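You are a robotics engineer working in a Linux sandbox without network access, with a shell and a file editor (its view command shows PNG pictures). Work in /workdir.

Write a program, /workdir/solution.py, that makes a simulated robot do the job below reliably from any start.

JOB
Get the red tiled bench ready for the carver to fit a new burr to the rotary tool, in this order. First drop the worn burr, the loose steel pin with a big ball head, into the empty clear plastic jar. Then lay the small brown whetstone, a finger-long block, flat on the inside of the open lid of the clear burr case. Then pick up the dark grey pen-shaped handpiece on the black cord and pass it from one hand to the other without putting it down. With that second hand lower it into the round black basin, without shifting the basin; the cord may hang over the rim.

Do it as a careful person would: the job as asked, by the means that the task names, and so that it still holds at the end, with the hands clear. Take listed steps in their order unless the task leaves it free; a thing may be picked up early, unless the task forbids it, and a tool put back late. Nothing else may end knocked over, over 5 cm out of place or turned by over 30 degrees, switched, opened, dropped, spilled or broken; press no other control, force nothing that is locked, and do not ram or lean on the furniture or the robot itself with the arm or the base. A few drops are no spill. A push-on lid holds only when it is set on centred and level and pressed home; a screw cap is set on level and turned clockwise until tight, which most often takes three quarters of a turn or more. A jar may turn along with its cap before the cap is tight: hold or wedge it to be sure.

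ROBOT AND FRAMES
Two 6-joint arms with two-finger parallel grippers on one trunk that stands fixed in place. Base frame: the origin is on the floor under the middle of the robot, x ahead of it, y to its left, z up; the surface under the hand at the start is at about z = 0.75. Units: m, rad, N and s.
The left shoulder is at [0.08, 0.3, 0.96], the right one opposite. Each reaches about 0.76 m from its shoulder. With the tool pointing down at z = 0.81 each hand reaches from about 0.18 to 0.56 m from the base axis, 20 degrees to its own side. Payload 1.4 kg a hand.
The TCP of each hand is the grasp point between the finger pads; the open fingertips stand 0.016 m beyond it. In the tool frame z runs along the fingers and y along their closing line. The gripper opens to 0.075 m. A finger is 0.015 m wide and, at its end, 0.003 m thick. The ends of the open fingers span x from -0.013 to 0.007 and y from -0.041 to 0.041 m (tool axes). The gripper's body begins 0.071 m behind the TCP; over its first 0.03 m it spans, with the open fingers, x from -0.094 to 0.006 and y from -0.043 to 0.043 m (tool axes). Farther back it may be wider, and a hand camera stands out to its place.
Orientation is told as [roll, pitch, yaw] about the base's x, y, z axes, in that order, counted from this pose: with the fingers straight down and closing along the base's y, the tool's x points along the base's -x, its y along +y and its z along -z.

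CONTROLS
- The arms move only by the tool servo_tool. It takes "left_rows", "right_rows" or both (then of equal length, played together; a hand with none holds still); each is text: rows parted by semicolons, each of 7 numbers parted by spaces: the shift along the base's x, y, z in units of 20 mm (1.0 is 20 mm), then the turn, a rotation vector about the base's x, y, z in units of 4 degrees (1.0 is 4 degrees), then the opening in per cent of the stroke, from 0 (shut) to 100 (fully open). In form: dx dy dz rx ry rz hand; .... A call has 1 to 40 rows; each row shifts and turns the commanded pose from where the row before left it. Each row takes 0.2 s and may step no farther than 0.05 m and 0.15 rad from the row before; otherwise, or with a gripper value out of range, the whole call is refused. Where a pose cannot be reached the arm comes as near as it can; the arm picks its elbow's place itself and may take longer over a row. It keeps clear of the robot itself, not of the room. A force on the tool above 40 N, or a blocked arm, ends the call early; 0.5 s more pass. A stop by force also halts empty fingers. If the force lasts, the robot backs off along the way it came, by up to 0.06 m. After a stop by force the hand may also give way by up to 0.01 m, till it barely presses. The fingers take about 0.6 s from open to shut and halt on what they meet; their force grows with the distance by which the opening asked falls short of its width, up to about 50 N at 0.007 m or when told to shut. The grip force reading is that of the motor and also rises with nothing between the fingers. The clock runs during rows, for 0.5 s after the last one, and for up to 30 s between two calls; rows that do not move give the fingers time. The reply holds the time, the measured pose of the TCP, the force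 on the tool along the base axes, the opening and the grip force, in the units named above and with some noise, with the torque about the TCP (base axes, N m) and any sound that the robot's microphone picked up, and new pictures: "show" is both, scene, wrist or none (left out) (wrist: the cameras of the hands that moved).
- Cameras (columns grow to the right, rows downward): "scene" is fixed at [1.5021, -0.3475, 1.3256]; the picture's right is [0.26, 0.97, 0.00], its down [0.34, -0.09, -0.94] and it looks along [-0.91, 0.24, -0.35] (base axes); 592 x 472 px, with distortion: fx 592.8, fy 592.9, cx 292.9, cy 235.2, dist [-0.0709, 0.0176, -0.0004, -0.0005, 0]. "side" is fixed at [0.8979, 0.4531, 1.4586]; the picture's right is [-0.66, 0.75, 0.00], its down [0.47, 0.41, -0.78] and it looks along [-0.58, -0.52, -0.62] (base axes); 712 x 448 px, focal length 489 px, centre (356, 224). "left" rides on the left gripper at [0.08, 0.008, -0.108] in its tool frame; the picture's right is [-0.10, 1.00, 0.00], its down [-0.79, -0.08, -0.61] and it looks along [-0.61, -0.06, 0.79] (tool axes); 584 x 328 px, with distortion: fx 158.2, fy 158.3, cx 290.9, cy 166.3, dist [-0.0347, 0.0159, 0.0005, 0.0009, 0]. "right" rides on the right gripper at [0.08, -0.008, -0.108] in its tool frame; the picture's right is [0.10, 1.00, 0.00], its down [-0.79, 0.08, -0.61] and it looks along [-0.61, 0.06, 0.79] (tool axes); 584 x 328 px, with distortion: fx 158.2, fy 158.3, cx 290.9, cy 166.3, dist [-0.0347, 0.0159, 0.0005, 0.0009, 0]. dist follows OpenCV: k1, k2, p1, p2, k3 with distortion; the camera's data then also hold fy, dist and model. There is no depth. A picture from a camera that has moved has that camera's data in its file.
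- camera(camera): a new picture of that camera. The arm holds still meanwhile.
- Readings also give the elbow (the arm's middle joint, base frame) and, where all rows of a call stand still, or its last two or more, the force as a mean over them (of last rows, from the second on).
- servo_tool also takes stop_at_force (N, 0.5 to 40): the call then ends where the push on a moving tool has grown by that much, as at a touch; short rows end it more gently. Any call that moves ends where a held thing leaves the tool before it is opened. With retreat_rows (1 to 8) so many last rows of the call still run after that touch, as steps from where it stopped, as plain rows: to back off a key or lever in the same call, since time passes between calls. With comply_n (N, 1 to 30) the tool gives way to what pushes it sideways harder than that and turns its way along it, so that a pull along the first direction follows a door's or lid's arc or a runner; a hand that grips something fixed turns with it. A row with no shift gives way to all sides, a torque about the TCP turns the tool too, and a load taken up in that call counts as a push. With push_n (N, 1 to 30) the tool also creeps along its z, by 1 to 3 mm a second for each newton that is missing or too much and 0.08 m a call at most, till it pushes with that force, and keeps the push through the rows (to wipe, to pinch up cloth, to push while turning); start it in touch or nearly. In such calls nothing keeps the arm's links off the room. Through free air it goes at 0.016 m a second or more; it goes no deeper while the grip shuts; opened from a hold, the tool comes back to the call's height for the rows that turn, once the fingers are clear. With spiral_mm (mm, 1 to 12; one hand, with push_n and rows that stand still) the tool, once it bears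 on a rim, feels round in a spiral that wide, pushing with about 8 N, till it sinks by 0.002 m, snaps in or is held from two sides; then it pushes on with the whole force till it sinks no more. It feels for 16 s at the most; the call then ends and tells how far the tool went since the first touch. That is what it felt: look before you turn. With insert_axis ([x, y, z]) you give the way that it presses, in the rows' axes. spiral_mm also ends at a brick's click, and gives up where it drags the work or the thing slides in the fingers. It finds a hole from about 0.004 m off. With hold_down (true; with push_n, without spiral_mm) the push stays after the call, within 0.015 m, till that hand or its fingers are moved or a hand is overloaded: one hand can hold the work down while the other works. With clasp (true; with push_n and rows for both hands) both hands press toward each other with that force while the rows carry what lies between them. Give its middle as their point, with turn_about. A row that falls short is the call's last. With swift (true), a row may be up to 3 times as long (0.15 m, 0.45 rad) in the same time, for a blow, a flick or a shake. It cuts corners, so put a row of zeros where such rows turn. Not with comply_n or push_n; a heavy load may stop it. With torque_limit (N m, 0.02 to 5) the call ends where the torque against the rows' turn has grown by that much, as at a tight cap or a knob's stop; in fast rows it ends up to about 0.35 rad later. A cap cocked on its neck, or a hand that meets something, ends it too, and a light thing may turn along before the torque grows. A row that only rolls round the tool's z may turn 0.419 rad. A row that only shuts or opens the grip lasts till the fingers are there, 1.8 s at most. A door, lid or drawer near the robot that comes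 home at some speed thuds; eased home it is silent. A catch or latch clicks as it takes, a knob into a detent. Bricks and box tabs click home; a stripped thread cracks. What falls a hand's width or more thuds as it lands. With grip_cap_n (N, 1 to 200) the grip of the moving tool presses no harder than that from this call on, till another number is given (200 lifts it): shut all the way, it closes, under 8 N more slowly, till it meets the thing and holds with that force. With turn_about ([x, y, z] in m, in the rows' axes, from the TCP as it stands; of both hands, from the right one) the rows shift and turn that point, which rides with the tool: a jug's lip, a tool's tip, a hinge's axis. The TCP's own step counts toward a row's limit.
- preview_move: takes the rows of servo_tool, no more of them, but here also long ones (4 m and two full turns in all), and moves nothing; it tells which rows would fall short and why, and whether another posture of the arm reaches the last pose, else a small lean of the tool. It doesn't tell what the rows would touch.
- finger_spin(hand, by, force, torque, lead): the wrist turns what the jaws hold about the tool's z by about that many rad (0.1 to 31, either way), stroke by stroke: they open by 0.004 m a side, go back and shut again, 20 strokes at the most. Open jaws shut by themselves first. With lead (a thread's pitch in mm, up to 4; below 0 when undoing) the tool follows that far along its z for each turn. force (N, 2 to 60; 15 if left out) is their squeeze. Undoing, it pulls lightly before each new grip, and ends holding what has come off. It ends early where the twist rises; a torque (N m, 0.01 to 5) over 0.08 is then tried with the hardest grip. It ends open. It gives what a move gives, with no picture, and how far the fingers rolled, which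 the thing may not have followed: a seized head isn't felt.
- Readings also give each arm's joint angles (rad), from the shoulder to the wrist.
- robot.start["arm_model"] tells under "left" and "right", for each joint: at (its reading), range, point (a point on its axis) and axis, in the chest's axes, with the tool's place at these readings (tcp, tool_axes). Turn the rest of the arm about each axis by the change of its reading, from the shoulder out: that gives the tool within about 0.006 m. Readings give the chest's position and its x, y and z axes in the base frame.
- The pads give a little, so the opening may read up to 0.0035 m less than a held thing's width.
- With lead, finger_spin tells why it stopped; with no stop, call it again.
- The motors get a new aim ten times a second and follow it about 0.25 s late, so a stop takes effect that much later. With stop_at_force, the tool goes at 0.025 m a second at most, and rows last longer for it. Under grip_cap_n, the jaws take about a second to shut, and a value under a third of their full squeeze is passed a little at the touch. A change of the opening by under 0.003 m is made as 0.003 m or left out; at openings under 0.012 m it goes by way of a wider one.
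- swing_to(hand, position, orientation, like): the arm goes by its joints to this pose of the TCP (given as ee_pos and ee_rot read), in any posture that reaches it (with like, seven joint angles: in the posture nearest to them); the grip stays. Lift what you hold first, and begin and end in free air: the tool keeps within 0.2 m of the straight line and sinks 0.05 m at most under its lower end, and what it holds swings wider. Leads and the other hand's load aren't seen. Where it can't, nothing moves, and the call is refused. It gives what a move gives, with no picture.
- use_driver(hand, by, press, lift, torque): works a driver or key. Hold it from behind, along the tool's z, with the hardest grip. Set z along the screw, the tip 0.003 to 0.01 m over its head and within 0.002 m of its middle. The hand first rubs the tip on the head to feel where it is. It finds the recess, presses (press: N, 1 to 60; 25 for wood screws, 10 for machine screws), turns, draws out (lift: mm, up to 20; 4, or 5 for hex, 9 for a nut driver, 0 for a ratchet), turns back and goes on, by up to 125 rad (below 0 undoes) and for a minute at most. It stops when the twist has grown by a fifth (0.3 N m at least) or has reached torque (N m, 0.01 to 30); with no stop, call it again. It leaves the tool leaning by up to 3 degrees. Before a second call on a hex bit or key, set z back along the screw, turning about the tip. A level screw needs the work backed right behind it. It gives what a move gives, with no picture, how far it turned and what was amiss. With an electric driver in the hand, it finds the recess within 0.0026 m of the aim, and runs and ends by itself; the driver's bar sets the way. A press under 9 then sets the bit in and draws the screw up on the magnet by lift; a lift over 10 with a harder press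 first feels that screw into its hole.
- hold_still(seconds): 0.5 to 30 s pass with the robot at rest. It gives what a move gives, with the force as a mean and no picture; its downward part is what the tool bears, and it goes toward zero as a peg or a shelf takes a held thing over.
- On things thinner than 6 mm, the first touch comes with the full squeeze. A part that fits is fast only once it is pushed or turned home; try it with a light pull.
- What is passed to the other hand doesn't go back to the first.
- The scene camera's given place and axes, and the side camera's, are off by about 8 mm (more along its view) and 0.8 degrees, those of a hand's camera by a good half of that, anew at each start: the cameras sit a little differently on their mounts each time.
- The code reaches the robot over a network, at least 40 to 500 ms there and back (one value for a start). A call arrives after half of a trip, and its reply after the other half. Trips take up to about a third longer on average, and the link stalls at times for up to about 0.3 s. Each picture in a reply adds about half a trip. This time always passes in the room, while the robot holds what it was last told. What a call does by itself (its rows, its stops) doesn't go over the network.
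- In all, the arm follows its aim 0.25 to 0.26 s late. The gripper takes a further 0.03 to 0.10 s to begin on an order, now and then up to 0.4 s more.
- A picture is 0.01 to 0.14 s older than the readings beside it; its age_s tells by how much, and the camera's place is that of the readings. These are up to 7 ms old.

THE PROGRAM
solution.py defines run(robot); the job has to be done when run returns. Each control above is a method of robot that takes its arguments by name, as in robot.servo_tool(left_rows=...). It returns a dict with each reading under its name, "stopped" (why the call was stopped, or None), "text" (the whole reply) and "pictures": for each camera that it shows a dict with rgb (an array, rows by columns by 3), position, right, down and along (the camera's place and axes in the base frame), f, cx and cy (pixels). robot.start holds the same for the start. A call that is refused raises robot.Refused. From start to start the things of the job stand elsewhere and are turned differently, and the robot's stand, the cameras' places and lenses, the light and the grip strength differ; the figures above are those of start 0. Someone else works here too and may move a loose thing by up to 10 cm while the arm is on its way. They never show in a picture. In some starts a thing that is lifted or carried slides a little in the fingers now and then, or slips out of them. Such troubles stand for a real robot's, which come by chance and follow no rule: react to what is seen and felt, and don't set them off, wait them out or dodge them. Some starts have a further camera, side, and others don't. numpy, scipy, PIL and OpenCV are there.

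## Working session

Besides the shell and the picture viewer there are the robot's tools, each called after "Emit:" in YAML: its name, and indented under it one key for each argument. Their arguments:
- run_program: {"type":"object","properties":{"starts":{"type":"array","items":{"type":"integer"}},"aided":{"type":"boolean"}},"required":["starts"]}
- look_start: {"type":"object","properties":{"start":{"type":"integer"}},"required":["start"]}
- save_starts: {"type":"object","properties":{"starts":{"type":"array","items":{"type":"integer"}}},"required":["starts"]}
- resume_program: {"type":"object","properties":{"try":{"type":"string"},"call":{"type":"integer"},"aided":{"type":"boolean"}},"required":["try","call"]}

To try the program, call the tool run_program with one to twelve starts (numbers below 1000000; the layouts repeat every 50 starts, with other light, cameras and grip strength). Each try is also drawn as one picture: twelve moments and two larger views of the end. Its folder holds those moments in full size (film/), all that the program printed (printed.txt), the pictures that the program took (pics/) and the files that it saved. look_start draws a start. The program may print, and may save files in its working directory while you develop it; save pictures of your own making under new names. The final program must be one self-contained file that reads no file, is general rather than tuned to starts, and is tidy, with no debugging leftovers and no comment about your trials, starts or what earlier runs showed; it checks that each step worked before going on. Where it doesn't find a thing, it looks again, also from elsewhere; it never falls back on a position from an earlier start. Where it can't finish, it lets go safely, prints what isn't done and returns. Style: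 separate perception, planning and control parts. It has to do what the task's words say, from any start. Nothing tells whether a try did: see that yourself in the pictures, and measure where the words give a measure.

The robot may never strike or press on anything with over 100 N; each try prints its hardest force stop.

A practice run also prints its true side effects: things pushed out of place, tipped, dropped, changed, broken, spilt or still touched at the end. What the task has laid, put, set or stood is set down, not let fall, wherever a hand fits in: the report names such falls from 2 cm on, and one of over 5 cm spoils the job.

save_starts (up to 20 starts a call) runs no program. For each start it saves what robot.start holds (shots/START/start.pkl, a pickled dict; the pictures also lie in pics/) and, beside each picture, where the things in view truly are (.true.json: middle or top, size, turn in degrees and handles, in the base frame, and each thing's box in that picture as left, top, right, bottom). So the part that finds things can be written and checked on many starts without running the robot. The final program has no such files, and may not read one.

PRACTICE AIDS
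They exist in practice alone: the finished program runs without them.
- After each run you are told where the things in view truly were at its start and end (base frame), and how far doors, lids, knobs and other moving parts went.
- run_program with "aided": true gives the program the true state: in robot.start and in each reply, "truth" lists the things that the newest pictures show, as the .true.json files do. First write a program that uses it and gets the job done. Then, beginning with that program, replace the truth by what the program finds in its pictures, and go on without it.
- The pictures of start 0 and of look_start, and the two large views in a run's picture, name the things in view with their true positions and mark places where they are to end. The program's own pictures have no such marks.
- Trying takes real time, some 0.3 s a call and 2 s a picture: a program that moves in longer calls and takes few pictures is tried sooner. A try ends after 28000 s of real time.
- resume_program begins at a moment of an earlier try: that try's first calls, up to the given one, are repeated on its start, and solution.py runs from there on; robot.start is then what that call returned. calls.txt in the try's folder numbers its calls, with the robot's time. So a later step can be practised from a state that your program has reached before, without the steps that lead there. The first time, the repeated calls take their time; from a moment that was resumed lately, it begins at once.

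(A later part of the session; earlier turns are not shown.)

View /tmp/a.png

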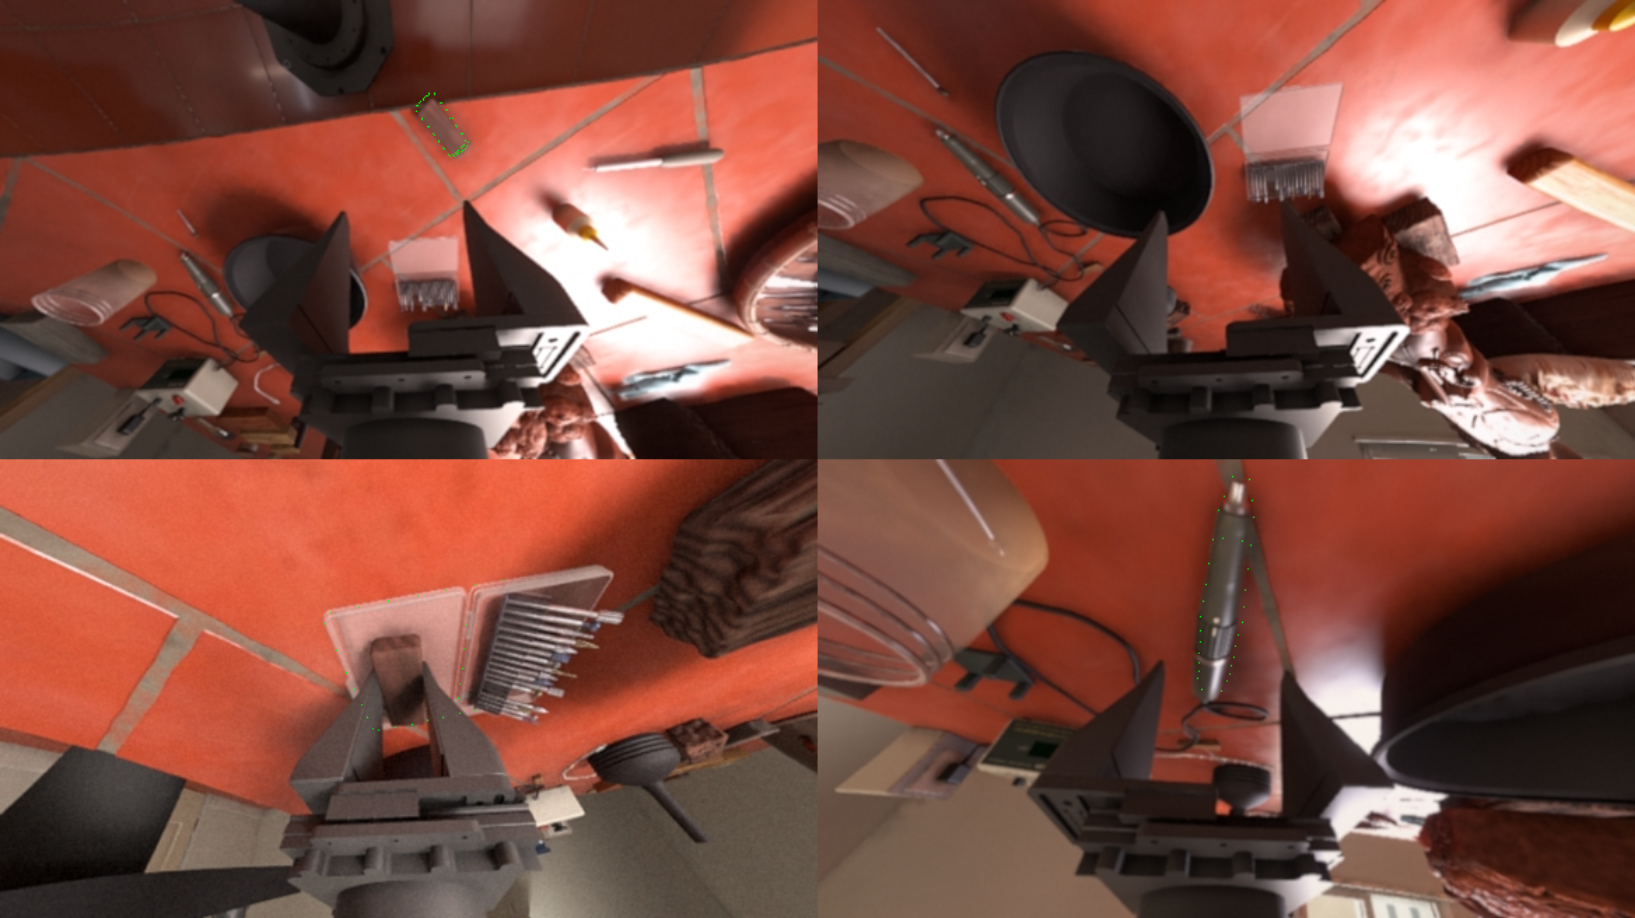

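```bash
cd /workdir && ls && wc -l src/*.py dev/*.py && cat build.sh && cat src/a_head.py
```

```text
__pycache__
build.sh
dev
pics
runs
shots
solution.py
src
start0
  180 src/a_head.py
  371 src/b_perc.py
  245 src/c_plan.py
  164 src/d_ctrl.py
  288 src/e_job.py
   96 dev/aided1.py
  106 dev/aided2.py
   38 dev/base.py
   69 dev/common.py
   39 dev/ev.py
   16 dev/rec.py
    7 dev/sub.py
   69 dev/tail.py
 1688 total
#!/bin/bash
cd /workdir; cat src/a_head.py src/b_perc.py src/c_plan.py src/d_ctrl.py src/e_job.py > solution.py
[ "$1" = dev ] && cat dev/tail.py >> solution.py
python -c "import ast;ast.parse(open('/workdir/solution.py').read())" && wc -l solution.py
"""Readies the carver's bench: the worn burr into the jar, the whetstone onto the case's lid, and the
handpiece from one hand to the other and into the basin.

Everything is found with the hand cameras, and looked at again from close by before it is touched.
"""
import copy
import math
from dataclasses import dataclass

import cv2
import numpy as np
from scipy.optimize import least_squares
from scipy.spatial.transform import Rotation

# Sizes of the things (m).
BENCH_Z = 0.75
SAFE_Z = BENCH_Z + 0.14
BURR_LENGTH, BURR_SHANK, BURR_BALL = 0.052, 0.003, 0.007
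JAR_RADIUS, JAR_HEIGHT = 0.04, 0.094
STONE_LENGTH, STONE_WIDTH, STONE_HEIGHT = 0.078, 0.028, 0.014
LID_LENGTH, LID_WIDTH, LID_FLOOR, RACK_HEIGHT = 0.116, 0.074, 0.004, 0.04
PEN_LENGTH, PEN_RADIUS = 0.156, 0.0135
PEN_PROFILE = ([-0.067, -0.01, -0.004], [0.0072, 0.0128, PEN_RADIUS])
BASIN_RADIUS, BASIN_HEIGHT, BASIN_FLOOR, BASIN_FLOOR_RADIUS, BASIN_MOUTH_RADIUS = 0.113, 0.072, 0.004, 0.082, 0.102
BOTTLE_RADIUS, BOTTLE_HEIGHT = 0.018, 0.098

# What the things take up: radius and height, or the span along their x, half their width, and height.
ROUND_BULK = {"jar": (JAR_RADIUS, JAR_HEIGHT), "basin": (BASIN_RADIUS, BASIN_HEIGHT),
              "bottle": (BOTTLE_RADIUS, BOTTLE_HEIGHT)}
OBLONG_BULK = {"burr": (-BURR_LENGTH / 2, BURR_LENGTH / 2, BURR_BALL / 2, BURR_BALL),
               "stone": (-STONE_LENGTH / 2, STONE_LENGTH / 2, STONE_WIDTH / 2, STONE_HEIGHT),
               "handpiece": (-PEN_LENGTH / 2, PEN_LENGTH / 2, PEN_RADIUS, 2 * PEN_RADIUS),
               "lid": (LID_WIDTH / 2, 1.5 * LID_WIDTH, LID_LENGTH / 2, RACK_HEIGHT)}

# The hand (m, tool frame).
STROKE = 0.075
TIP = 0.016
FINGER_DEPTH = [-0.07, -0.062, -0.045, -0.02, 0.0, TIP]
FINGER_FRONT = [-0.098, -0.098, -0.062, -0.034, -0.016, -0.008]
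FINGER_THICKNESS = [0.026, 0.026, 0.022, 0.013, 0.006, 0.003]
FINGER_BACK = 0.007

DOWN = np.diag([-1.0, 1.0, -1.0])
AHEAD, LEFT, UP = np.eye(3)


class Setback(Exception):
    """An attempt at a step has failed; the step may be tried again."""


# ----------------------------------------------------------------------------------------------
# Geometry
# ----------------------------------------------------------------------------------------------

def turn(vector):
    return Rotation.from_rotvec(vector).as_matrix()


def turn_vector(matrix):
    return Rotation.from_matrix(matrix).as_rotvec()


def unit(vector):
    return vector / np.linalg.norm(vector)


def heading(yaw):
    return np.array([math.cos(yaw), math.sin(yaw), 0.0])


def circle(count):
    return np.array([heading(2 * math.pi * k / count) for k in range(count)])


def wrapped(angle, period=2 * math.pi):
    return (angle + period / 2) % period - period / 2


def at_height(xy, z):
    return np.array([xy[0], xy[1], z])


def box_corners(xs, ys, zs):
    return np.array([(x, y, z) for x in xs for y in ys for z in zs])


def slant(yaw=0.0, pitch=0.0, roll=0.0):
    """Axes whose x is raised by pitch, which are then rolled about the level x and turned by yaw."""
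    return turn(yaw * UP) @ turn(roll * AHEAD) @ turn(-pitch * LEFT)


def attitude(yaw=0.0, pitch=0.0, roll=0.0):
    """Tool axes: the fingers swing ahead by pitch, then leftward by roll, and all turns by yaw."""
    return slant(yaw, pitch, roll) @ DOWN


def lean_and_yaw(axes):
    """Splits tool axes into the shortest turn from straight down and the yaw that goes before it."""
    normal = np.cross(-UP, axes[:, 2])
    size = np.linalg.norm(normal)
    lean = normal / size * math.atan2(size, -axes[2, 2]) if size > 1e-9 else np.zeros(3)
    upright = turn(-lean) @ axes
    return lean, math.atan2(-upright[1, 0], -upright[0, 0])


@dataclass
class Pose:
    position: np.ndarray
    axes: np.ndarray

    def to_base(self, points):
        return np.asarray(points) @ self.axes.T + self.position

    def to_local(self, points):
        return (np.asarray(points) - self.position) @ self.axes

    def __matmul__(self, local):
        """Where a pose is that is given in this one's frame."""
        return Pose(self.to_base(local.position), self.axes @ local.axes)

    @property
    def inverse(self):
        return Pose(-self.position @ self.axes, self.axes.T)

    def shifted(self, shift):
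        return Pose(self.position + shift, self.axes)

    def moved(self, local_shift):
        return self.shifted(self.axes @ local_shift)

    def backed_off(self, distance):
        return self.moved(-distance * UP)

    def raised_to(self, height):
        return self.shifted(max(0.0, height - self.position[2]) * UP)

    def towards(self, other, share):
        """The tool's pose part way to another; the yaw never passes through the wrist's blind side."""
        (lean0, yaw0), (lean1, yaw1) = lean_and_yaw(self.axes), lean_and_yaw(other.axes)
        axes = turn(lean0 + share * (lean1 - lean0)) @ attitude(yaw0 + share * (yaw1 - yaw0))
        return Pose(self.position + share * (other.position - self.position), axes)


BENCH = Pose(BENCH_Z * UP, np.eye(3))


@dataclass
class Thing:
    """A thing on a plane: its middle (x, y), the way its x points, how well it matched, and how far
    above the plane it seems to stand."""
    xy: np.ndarray
    yaw: float = 0.0
    score: float = 0.0
    rise: float = 0.0

    def on(self, plane=BENCH):
        """The frame at the middle of its foot."""
        return plane @ Pose(at_height(self.xy, self.rise), slant(self.yaw))

    def apart(self, other):
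        return float(np.linalg.norm(self.xy - other.xy))


def finger_points(opening):
    """Points on the hull of each of the two fingers, in the tool frame."""
    depth = np.linspace(-0.07, TIP, 10)
    front = np.interp(depth, FINGER_DEPTH, FINGER_FRONT)
    thickness = np.interp(depth, FINGER_DEPTH, FINGER_THICKNESS)
    return [np.array([(x, side * (opening / 2 + y), z) for z, far, thick in zip(depth, front, thickness)
                      for x in np.linspace(far, FINGER_BACK, 2 + int(-far / 0.015)) for y in (0, thick)])
            for side in (-1, 1)]


def bulk_points(name):
    """Points on the hull of a thing, in its own frame."""
    if name in ROUND_BULK:
        radius, height = ROUND_BULK[name]
        return np.vstack([radius * circle(16) + z * UP for z in (0, height)])
    back, front, half_width, height = OBLONG_BULK[name]
    return box_corners(np.linspace(back, front, 5), (-half_width, half_width), (0, height))
```

```bash
cd /workdir && cat src/b_perc.py
```

```text
# ----------------------------------------------------------------------------------------------
# Perception
# ----------------------------------------------------------------------------------------------

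class View:
    """A hand camera's picture, as channels in which things stand out from the red bench.

    pale is high where a pixel isn't red, whatever its brightness; dull also grows with darkness;
    grey is like dull but linear, so that blur doesn't shift its edges; busy is high on fine texture.
    """

    def __init__(self, picture, pose, opening):
        self.picture, self.pose, self.opening = picture, pose, opening
        self.axes = np.column_stack([picture[key] for key in ("right", "down", "along")])
        self.position = np.array(picture["position"], float)
        smooth = cv2.GaussianBlur(picture["rgb"].astype(np.float32), (0, 0), 0.6)
        red, green, blue = cv2.split(np.log(smooth + 10))
        pale = (green + blue) / 2 - red
        busy = np.log(cv2.GaussianBlur(np.abs(red - cv2.GaussianBlur(red, (0, 0), 1.5)), (0, 0), 2.5) + 0.01)
        self.channels = {"pale": pale, "dull": pale - 0.9 * red, "dark": -red, "bright": (green + blue) / 2,
                         "yellow": green - blue, "grey": smooth @ np.float32([-1.7, 0.5, 0.5]) / 200, "busy": busy}

    def pixels(self, points):
        """Where points of the base frame show; far outside the picture for those out of its field."""
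        local = (points - self.position) @ self.axes
        depth = np.maximum(local[..., 2], 0.3 * np.hypot(local[..., 0], local[..., 1]) + 1e-6)
        x, y = local[..., 0] / depth, local[..., 1] / depth
        k1, k2, p1, p2, k3 = self.picture.get("dist", [0.0] * 5)
        r2 = x * x + y * y
        gain = 1 + r2 * (k1 + r2 * (k2 + r2 * k3))
        column = self.picture["f"] * (x * gain + 2 * p1 * x * y + p2 * (r2 + 2 * x * x))
        row = self.picture.get("fy", self.picture["f"]) * (y * gain + p1 * (r2 + 2 * y * y) + 2 * p2 * x * y)
        return np.stack([column + self.picture["cx"], row + self.picture["cy"]], -1)

    def sample(self, channel, points):
        """The channel at a 2-D array of points; NaN where nothing is seen."""
        return cv2.remap(self.channels[channel], self.pixels(points).astype(np.float32), None, cv2.INTER_LINEAR,
                         borderValue=math.nan)

    def without(self, *hulls):
        """The view with the convex hulls of some sets of points blanked out."""
        mask = np.zeros(self.picture["rgb"].shape[:2], np.uint8)
        for points in hulls:
            hull = cv2.convexHull(np.round(self.pixels(points)).astype(np.int32))
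            cv2.fillConvexPoly(mask, hull, 1)
            cv2.polylines(mask, [hull], True, 1, 3)
        view = copy.copy(self)
        view.channels = {name: np.where(mask, np.float32(math.nan), values) for name, values in self.channels.items()}
        return view

    def mounted(self, mount):
        """The view from where the camera really sits on the hand, with the hand blanked out."""
        view = copy.copy(self)
        view.position = self.position + self.pose.axes @ mount
        body = box_corners((-0.094, 0.008), (-0.052, 0.052), (-0.13, -0.062))
        return view.without(*[self.pose.to_base(part) for part in (body, *finger_points(self.opening))])


def camera_mount(views):
    """How far a camera sits from its given place, in the tool frame, from where it sees the open fingers."""
    ticks = np.arange(-0.018, 0.0181, 0.0012)
    shifts = box_corners(ticks, ticks, ticks)
    contrasts = []
    for view in views:
        edges, normals = [], []
        for side in (-1, 1):
            face = side * (view.opening / 2 + 0.0007)
            for z in np.linspace(-0.02, 0.012, 6):
                edges += [(0.005, face + side * np.interp(z, FINGER_DEPTH, FINGER_THICKNESS), z),
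                          (np.interp(z, FINGER_DEPTH, FINGER_FRONT), face, z)]
                normals += [(0, side, 0.6), (0, -side, 0)]
            edges += [(0.005, face + side * 0.001, TIP - 0.003)] * 2
            normals += [(0.8, 0, 0.6)] * 2
        inner, outer = (view.sample("dark", view.pose.to_base(edges + gap * np.array(normals) - shifts[:, None]))
                        for gap in (-0.0012, 0.0012))
        contrasts.append(np.nan_to_num(inner - outer))
    fit = 2 * np.tanh(np.max(contrasts, axis=0) / 0.5).sum(axis=1) - ((shifts / 0.012) ** 2).sum(axis=1)
    weights = np.exp(fit - fit.max())
    return weights @ shifts / weights.sum()


@dataclass
class Edge:
    """A stretch of a thing's outline: the channel is higher at the inner points than at the outer ones.

    With several levels the channel's least value over them counts, which leaves an upright thing's footprint.
    """
    channel: str
    inner: np.ndarray
    outer: np.ndarray
    levels: tuple
    contrast: float
    bias: float = 0.0


@dataclass
class Outline:
    """What a thing looks like from above, and how finely it is searched for.

    A fit of least_score counts where the thing is expected, one of sure_score anywhere.
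    """
    edges: list
    step: float
    least_score: float
    sure_score: float = 1.0
    period: float = 0.0
    yaw_step: float = 0.0


def straight_edge(channel, start, end, inset, outset, levels, contrast, count=7):
    """An edge that runs anticlockwise round the thing."""
    points = np.linspace(start, end, count)
    normal = unit(np.array([end[1] - start[1], start[0] - end[0]]))
    return Edge(channel, points - inset * normal, points + outset * normal, levels, contrast)


def round_edges(channel, inner, outer, levels, contrast):
    return [Edge(channel, inner * arc, outer * arc, levels, contrast) for arc in np.split(circle(36)[:, :2], 4)]


def mirrored(*points):
    return np.array([(x, side * y) for x, y in points for side in (-1, 1)])


def burr_outline():
    """A thin line that stops at both ends, unlike the joints between the tiles."""
    level, half = (BURR_SHANK,), BURR_LENGTH / 2 - 0.004
    edges = []
    for side in (-1, 1):
        end = np.array([(side * (half - inset), 0) for inset in (0, 0.004, 0.008)])
        beyond = end + (side * 0.017, 0)
        beside = np.vstack([beyond + (0, 0.009), beyond - (0, 0.009)])
        edges += [straight_edge("pale", (-side * half, 0), (side * half, 0), 0, 0.0055, level, 0.15),
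                  Edge("pale", end, beyond, level, 0.15),
                  Edge("pale", beside, np.vstack([beyond, beyond]), level, 0.08, bias=0.14)]
    return Outline(edges, 0.0015, 0.78, 0.86, math.pi, math.radians(6))


def burr_in_jar_outline():
    half, level = BURR_LENGTH / 2 - 0.006, (BURR_BALL,)
    edges = [straight_edge("bright", (-side * half, 0), (side * half, 0), 0, 0.005, level, 0.1) for side in (-1, 1)]
    return Outline(edges, 0.0015, 0.7, 1.0, math.pi, math.radians(6))


def stone_outline(channel, levels, contrast):
    x, y, gap = STONE_LENGTH / 2, STONE_WIDTH / 2, 0.0045
    sides = [((gap - x, -y), (x - gap, -y)), ((x - gap, y), (gap - x, y)),
             ((x, gap - y), (x, y - gap)), ((-x, y - gap), (-x, gap - y))]
    edges = [straight_edge(channel, *side, gap, gap, levels, contrast) for side in sides]
    return Outline(edges, 0.003, 0.62, 0.8, math.pi, math.radians(7.5))


def lid_outline():
    """The lid's x points over the hinge to the tray, where the rack of burrs makes a fine texture."""
    x, y, gap, level = LID_WIDTH / 2, LID_LENGTH / 2, 0.005, (LID_FLOOR,)
    sides = [((-x, y - gap), (-x, gap - y)), ((gap - x, -y), (x + 0.02, -y)), ((x + 0.02, y), (gap - x, y))]
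    edges = [straight_edge("pale", *side, gap, gap, level, 0.15) for side in sides]
    rack = np.linspace((0.085, -0.035), (0.085, 0.035), 5)
    edges.append(Edge("busy", rack, rack - (0.09, 0), level, 0.6))
    return Outline(edges, 0.004, 0.5, 0.66, 2 * math.pi, math.radians(6))


def handpiece_edges(first, last):
    """The nose's end and the flanks up to a station; the handpiece's x points from its nose to its cord."""
    level, nose = (PEN_RADIUS,), mirrored((-0.062, 0.004))
    edges = [Edge("dull", np.vstack([nose, nose]), mirrored((-0.073, 0.008), (-0.086, 0.003)), level, 0.4),
             Edge("dull", nose, mirrored((-0.04, 0.006)), level, 0.3, bias=0.6)]
    for stations in np.split(np.linspace(first, last, 12), 2):
        radii = np.interp(stations, *PEN_PROFILE)
        edges += [Edge("dull", np.column_stack([stations, side * (radii - 0.004)]),
                       np.column_stack([stations, side * (radii + 0.005)]), level, 0.4) for side in (-1, 1)]
    return edges


def handpiece_outline():
    tail = Edge("dull", mirrored((0.065, 0.007)), mirrored((0.11, 0.012)), (PEN_RADIUS,), 0.4)
    return Outline(handpiece_edges(-0.062, 0.07) + [tail], 0.003, 0.62, 0.72, 2 * math.pi, math.radians(4))


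OUTLINES = {
    "basin": Outline(round_edges("dull", BASIN_RADIUS - 0.016, BASIN_RADIUS + 0.016, (BASIN_HEIGHT,), 0.6),
                     0.005, 0.5, 0.55),
    "lid": lid_outline(),
    "handpiece": handpiece_outline(),
    "jar": Outline(round_edges("pale", JAR_RADIUS - 0.013, JAR_RADIUS + 0.007, (0.0, JAR_HEIGHT), 0.2),
                   0.003, 0.5, 0.6),
    "bottle": Outline(round_edges("yellow", 0.004, 0.03, (0.8 * BOTTLE_HEIGHT,), 0.8), 0.003, 0.6, 0.6),
    "stone": stone_outline("dull", (0.0, STONE_HEIGHT), 0.25),
    "burr": burr_outline(),
}
BURR_IN_JAR = burr_in_jar_outline()
STONE_ON_LID = stone_outline("dark", (STONE_HEIGHT,), 0.12)
HANDPIECE_FRONT = Outline(handpiece_edges(-0.062, 0.0), 0.002, 0.55, 1.0, 2 * math.pi, math.radians(4))
UNSEEN_FIT = 0.3


def outline_scores(view, outline, plane, xs, ys, yaws):
    """How well the outline fits at each yaw and each place of a square grid on the plane, 1 at best."""
    step = xs[1] - xs[0]
    margin = math.ceil(max(np.linalg.norm([*edge.inner, *edge.outer], axis=1).max() for edge in outline.edges) / step)
    ticks = [values[0] + step * np.arange(-margin, len(values) + margin) for values in (xs, ys)]
    ground = plane.to_base(np.concatenate(np.meshgrid(*ticks, [0.0], indexing="ij"), -1))
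    plans = {(channel, levels): np.min([view.sample(channel, ground + z * plane.axes[:, 2]) for z in levels], axis=0)
             for channel, levels in {(edge.channel, edge.levels) for edge in outline.edges}}
    scores = []
    for yaw in yaws:
        rotation = slant(yaw)[:2, :2]
        fits = []
        for edge in outline.edges:
            inner, outer = (np.array([plans[edge.channel, edge.levels][i:i + len(xs), j:j + len(ys)]
                                      for i, j in np.round(points @ rotation.T / step).astype(int) + margin])
                            for points in (edge.inner, edge.outer))
            contrast = np.tanh((inner - outer + edge.bias) / edge.contrast)
            fits.append(np.where(np.isnan(contrast), UNSEEN_FIT, contrast).mean(axis=0))
        scores.append(0.75 * np.mean(fits, axis=0) + 0.25 * np.min(fits, axis=0))
    return np.array(scores)


def locate(view, outline, around, span, yaw_doubt=math.pi, plane=BENCH):
    """The best fit of an outline on the plane, within span (along x and y) and yaw_doubt of a guess."""
    yaw_doubt = min(yaw_doubt, outline.period / 2)
    yaws = around.yaw + np.linspace(-yaw_doubt, yaw_doubt, 1 + 2 * math.ceil(yaw_doubt / (outline.yaw_step or 1)))
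    xs, ys = (middle + outline.step * np.arange(-count, count + 1)
              for middle, count in zip(around.xy, np.ceil(np.ones(2) * span / outline.step)))
    scores = outline_scores(view, outline, plane, xs, ys, yaws)
    k, i, j = np.unravel_index(scores.argmax(), scores.shape)
    ticks = outline.step * np.linspace(-3, 3, 19)
    xs, ys = xs[i] + ticks, ys[j] + ticks
    yaws = np.unique(yaws[k] + min(outline.yaw_step, yaw_doubt) * np.linspace(-1.5, 1.5, 9))
    scores = outline_scores(view, outline, plane, xs, ys, yaws)
    weights = np.exp((scores - scores.max()) / 0.025)
    weights /= weights.sum()
    return Thing(np.array([weights.sum((0, 2)) @ xs, weights.sum((0, 1)) @ ys]),
                 wrapped(weights.sum((1, 2)) @ yaws), float(scores.max()))


def fit_size(view, outline, thing):
    """Refines a fit by letting the bench seem nearer or farther, as it does when the hand's tilt is read wrongly."""
    rises = np.linspace(-0.025, 0.025, 7)
    fits = [locate(view, outline, thing, 0.03, 0.25, BENCH.shifted(rise * UP)) for rise in rises]
    scores = np.array([fit.score for fit in fits]) - 100 * rises ** 2
    weights = np.exp((scores - scores.max()) / 0.025)
    return Thing(weights @ [fit.xy for fit in fits] / weights.sum(), fits[scores.argmax()].yaw, scores.max())


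def fit_contour(view, channel, guess, points, normals, doubt, reaches):
    """Lays a flat contour on the picture's edges, where the channel drops along its outward normals.

    doubt tells how far the guess of its frame may be off, along and about its axes. Returns the frame and
    the share of the points that lie on an edge.
    """
    steps = np.linspace(-1, 1, 61)

    def moved(change):
        return guess @ Pose((change * doubt)[:3], turn((change * doubt)[3:]))

    def misses(change):
        return strength * ((view.pixels(moved(change).to_base(points)) - found) * across).sum(axis=1)

    best = np.zeros(6)
    for reach in reaches:
        frame = moved(best)
        spokes = frame.to_base(points[:, None] + reach * steps[:, None] * normals[:, None])
        profile = view.sample(channel, spokes)
        drop = np.nan_to_num(profile[:, :-10] - profile[:, 10:])
        found = view.pixels(spokes[np.arange(len(points)), 5 + (drop * (1 - 0.5 * steps[5:-5] ** 2)).argmax(axis=1)])
        strength = np.clip(drop.max(axis=1) / 0.2, 0, 1) * np.isfinite(profile[:, 15:-15]).all(axis=1)
        tangent = view.pixels(frame.to_base(points + 0.001 * np.cross(UP, normals))) - view.pixels(spokes[:, 30])
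        across = tangent[:, ::-1] * (1, -1) / (np.linalg.norm(tangent, axis=1, keepdims=True) + 1e-9)
        best = least_squares(lambda change: np.append(np.arcsinh(misses(change) / 0.7), change), best).x
    return moved(best), np.mean((strength > 0.5) & (np.abs(misses(best)) < 1.5))


def fit_rim(view, name, thing):
    """Places the jar or the basin in space by the circle of its rim."""
    radius, height = ROUND_BULK[name]
    channel, reaches = ("pale", (0.012, 0.008, 0.006)) if name == "jar" else ("dull", (0.03, 0.02, 0.012))
    guess = thing.on().shifted(height * UP)
    normals = circle(60)
    if name == "basin":
        wall_shows = ((view.position - guess.to_base(radius * normals)) * (normals - 0.35 * UP)).sum(axis=1) > 0
        normals = normals[~wall_shows]
    rim, agreeing = fit_contour(view, channel, guess, radius * normals, normals, (0.02, 0.02, 0.01, 0.06, 0.06, 0), reaches)
    return Thing(rim.position[:2], 0.0, (thing.score + agreeing) / 2, rim.position[2] - BENCH_Z - height)


def facing(view, handpiece):
    """The handpiece's frame, rolled about its axis so that its z points at the camera."""
    axis, centre = handpiece.axes[:, 0], handpiece.to_base(PEN_RADIUS * UP)
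    sideways = unit(np.cross(view.position - centre, axis))
    return Pose(centre, np.column_stack([axis, sideways, np.cross(axis, sideways)])).moved(-PEN_RADIUS * UP)


def sight_handpiece(view, guess, span):
    """The frame of a handpiece in the air, or None; the width of its front tells how far off it is."""
    stations = np.linspace(-0.064, 0.006, 24)
    radii = np.interp(stations, *PEN_PROFILE)
    middle = np.array([stations.mean(), 0, PEN_RADIUS])
    points = [(station, side * radius, PEN_RADIUS) for side in (-1, 1) for station, radius in zip(stations, radii)]
    points += [(PEN_PROFILE[0][0], y, PEN_RADIUS) for y in np.linspace(-0.005, 0.005, 6)]
    normals = np.repeat([-LEFT, LEFT, -AHEAD], [len(stations), len(stations), 6], axis=0)
    plane = facing(view, guess)
    match = locate(view, HANDPIECE_FRONT, Thing(np.zeros(2)), span, 10 * span, plane)
    frame, agreeing = fit_contour(view, "grey", match.on(plane).moved(middle), points - middle, normals,
                                  (0.02, 0.01, 0.025, 0, 0.06, 0.15), (0.007, 0.005, 0.005))
    return frame.moved(-middle) if match.score >= HANDPIECE_FRONT.least_score and agreeing > 0.5 else None


def slid_in_hand(view, name, held):
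    """Where a thing lies in the hand now, given where it lay; it can only have slid along the fingers' faces."""
    if name == "handpiece":
        return held
    match = locate(view, OUTLINES[name], Thing(np.zeros(2)), (0.02, 0.002), 0.05, view.pose @ held)
    return held.moved(match.xy[0] * AHEAD) if match.score > 0.5 else held


class Scene:
    """Where the things on the bench were last seen."""

    BENCH_X = (0.23, 0.69)
    CORD_SWING = math.radians(80)

    def __init__(self):
        self.things = {}

    def others(self, *names):
        return {name: thing for name, thing in self.things.items() if name not in names}

    def _match(self, name, view, around, span, yaw_doubt):
        lookalikes = {"burr": self.others(name), "stone": self.others(name, "basin")}.get(name, {})
        view = view.without(*[thing.on().to_base(bulk_points(other)) for other, thing in lookalikes.items()])
        thing = locate(view, OUTLINES[name], around, span, yaw_doubt)
        if name in ("jar", "basin"):
            return fit_rim(view, name, thing)
        return fit_size(view, OUTLINES[name], thing) if name == "stone" else thing

    def search(self, name, views):
        """Looks for a thing on all of the bench that the views show well; nearer sightings count more."""
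        sightings = []
        for view in views:
            around = Thing(np.array([np.mean(self.BENCH_X), view.position[1]]))
            thing = self._match(name, view, around, (np.ptp(self.BENCH_X) / 2, 0.28),
                                self.CORD_SWING if name == "handpiece" else math.pi)
            if thing.score >= OUTLINES[name].sure_score:
                sightings.append((thing.score - 0.4 * np.linalg.norm(thing.xy - view.position[:2]), thing))
        if sightings:
            self.things[name] = max(sightings, key=lambda sighting: sighting[0])[1]
        return bool(sightings)

    def track(self, name, view):
        """Looks for a thing where it was, and around there for a clearly better fit. Returns it, or None."""
        last = self.things[name]
        yaw_doubt = 0.7 if name in ("handpiece", "lid") else math.pi
        near, around = (self._match(name, view, last, span, yaw_doubt) for span in (0.02, 0.13))
        if around.score >= max(near.score + 0.08, OUTLINES[name].sure_score) and around.xy[0] > self.BENCH_X[0]:
            self.things[name] = around
        elif near.score >= OUTLINES[name].least_score:
            self.things[name] = near
        else:
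            return None
        return self.things[name]

    def burr_in_jar(self, view):
        return locate(view, BURR_IN_JAR, self.things["jar"], 0.018).score >= BURR_IN_JAR.least_score

    def stone_on_lid(self, view):
        """Whether the whetstone lies along the middle of the lid."""
        floor = self.things["lid"].on().shifted(LID_FLOOR * UP)
        return locate(view, STONE_ON_LID, Thing(np.zeros(2), math.pi / 2), 0.012, 0.3, floor).score >= STONE_ON_LID.least_score
```

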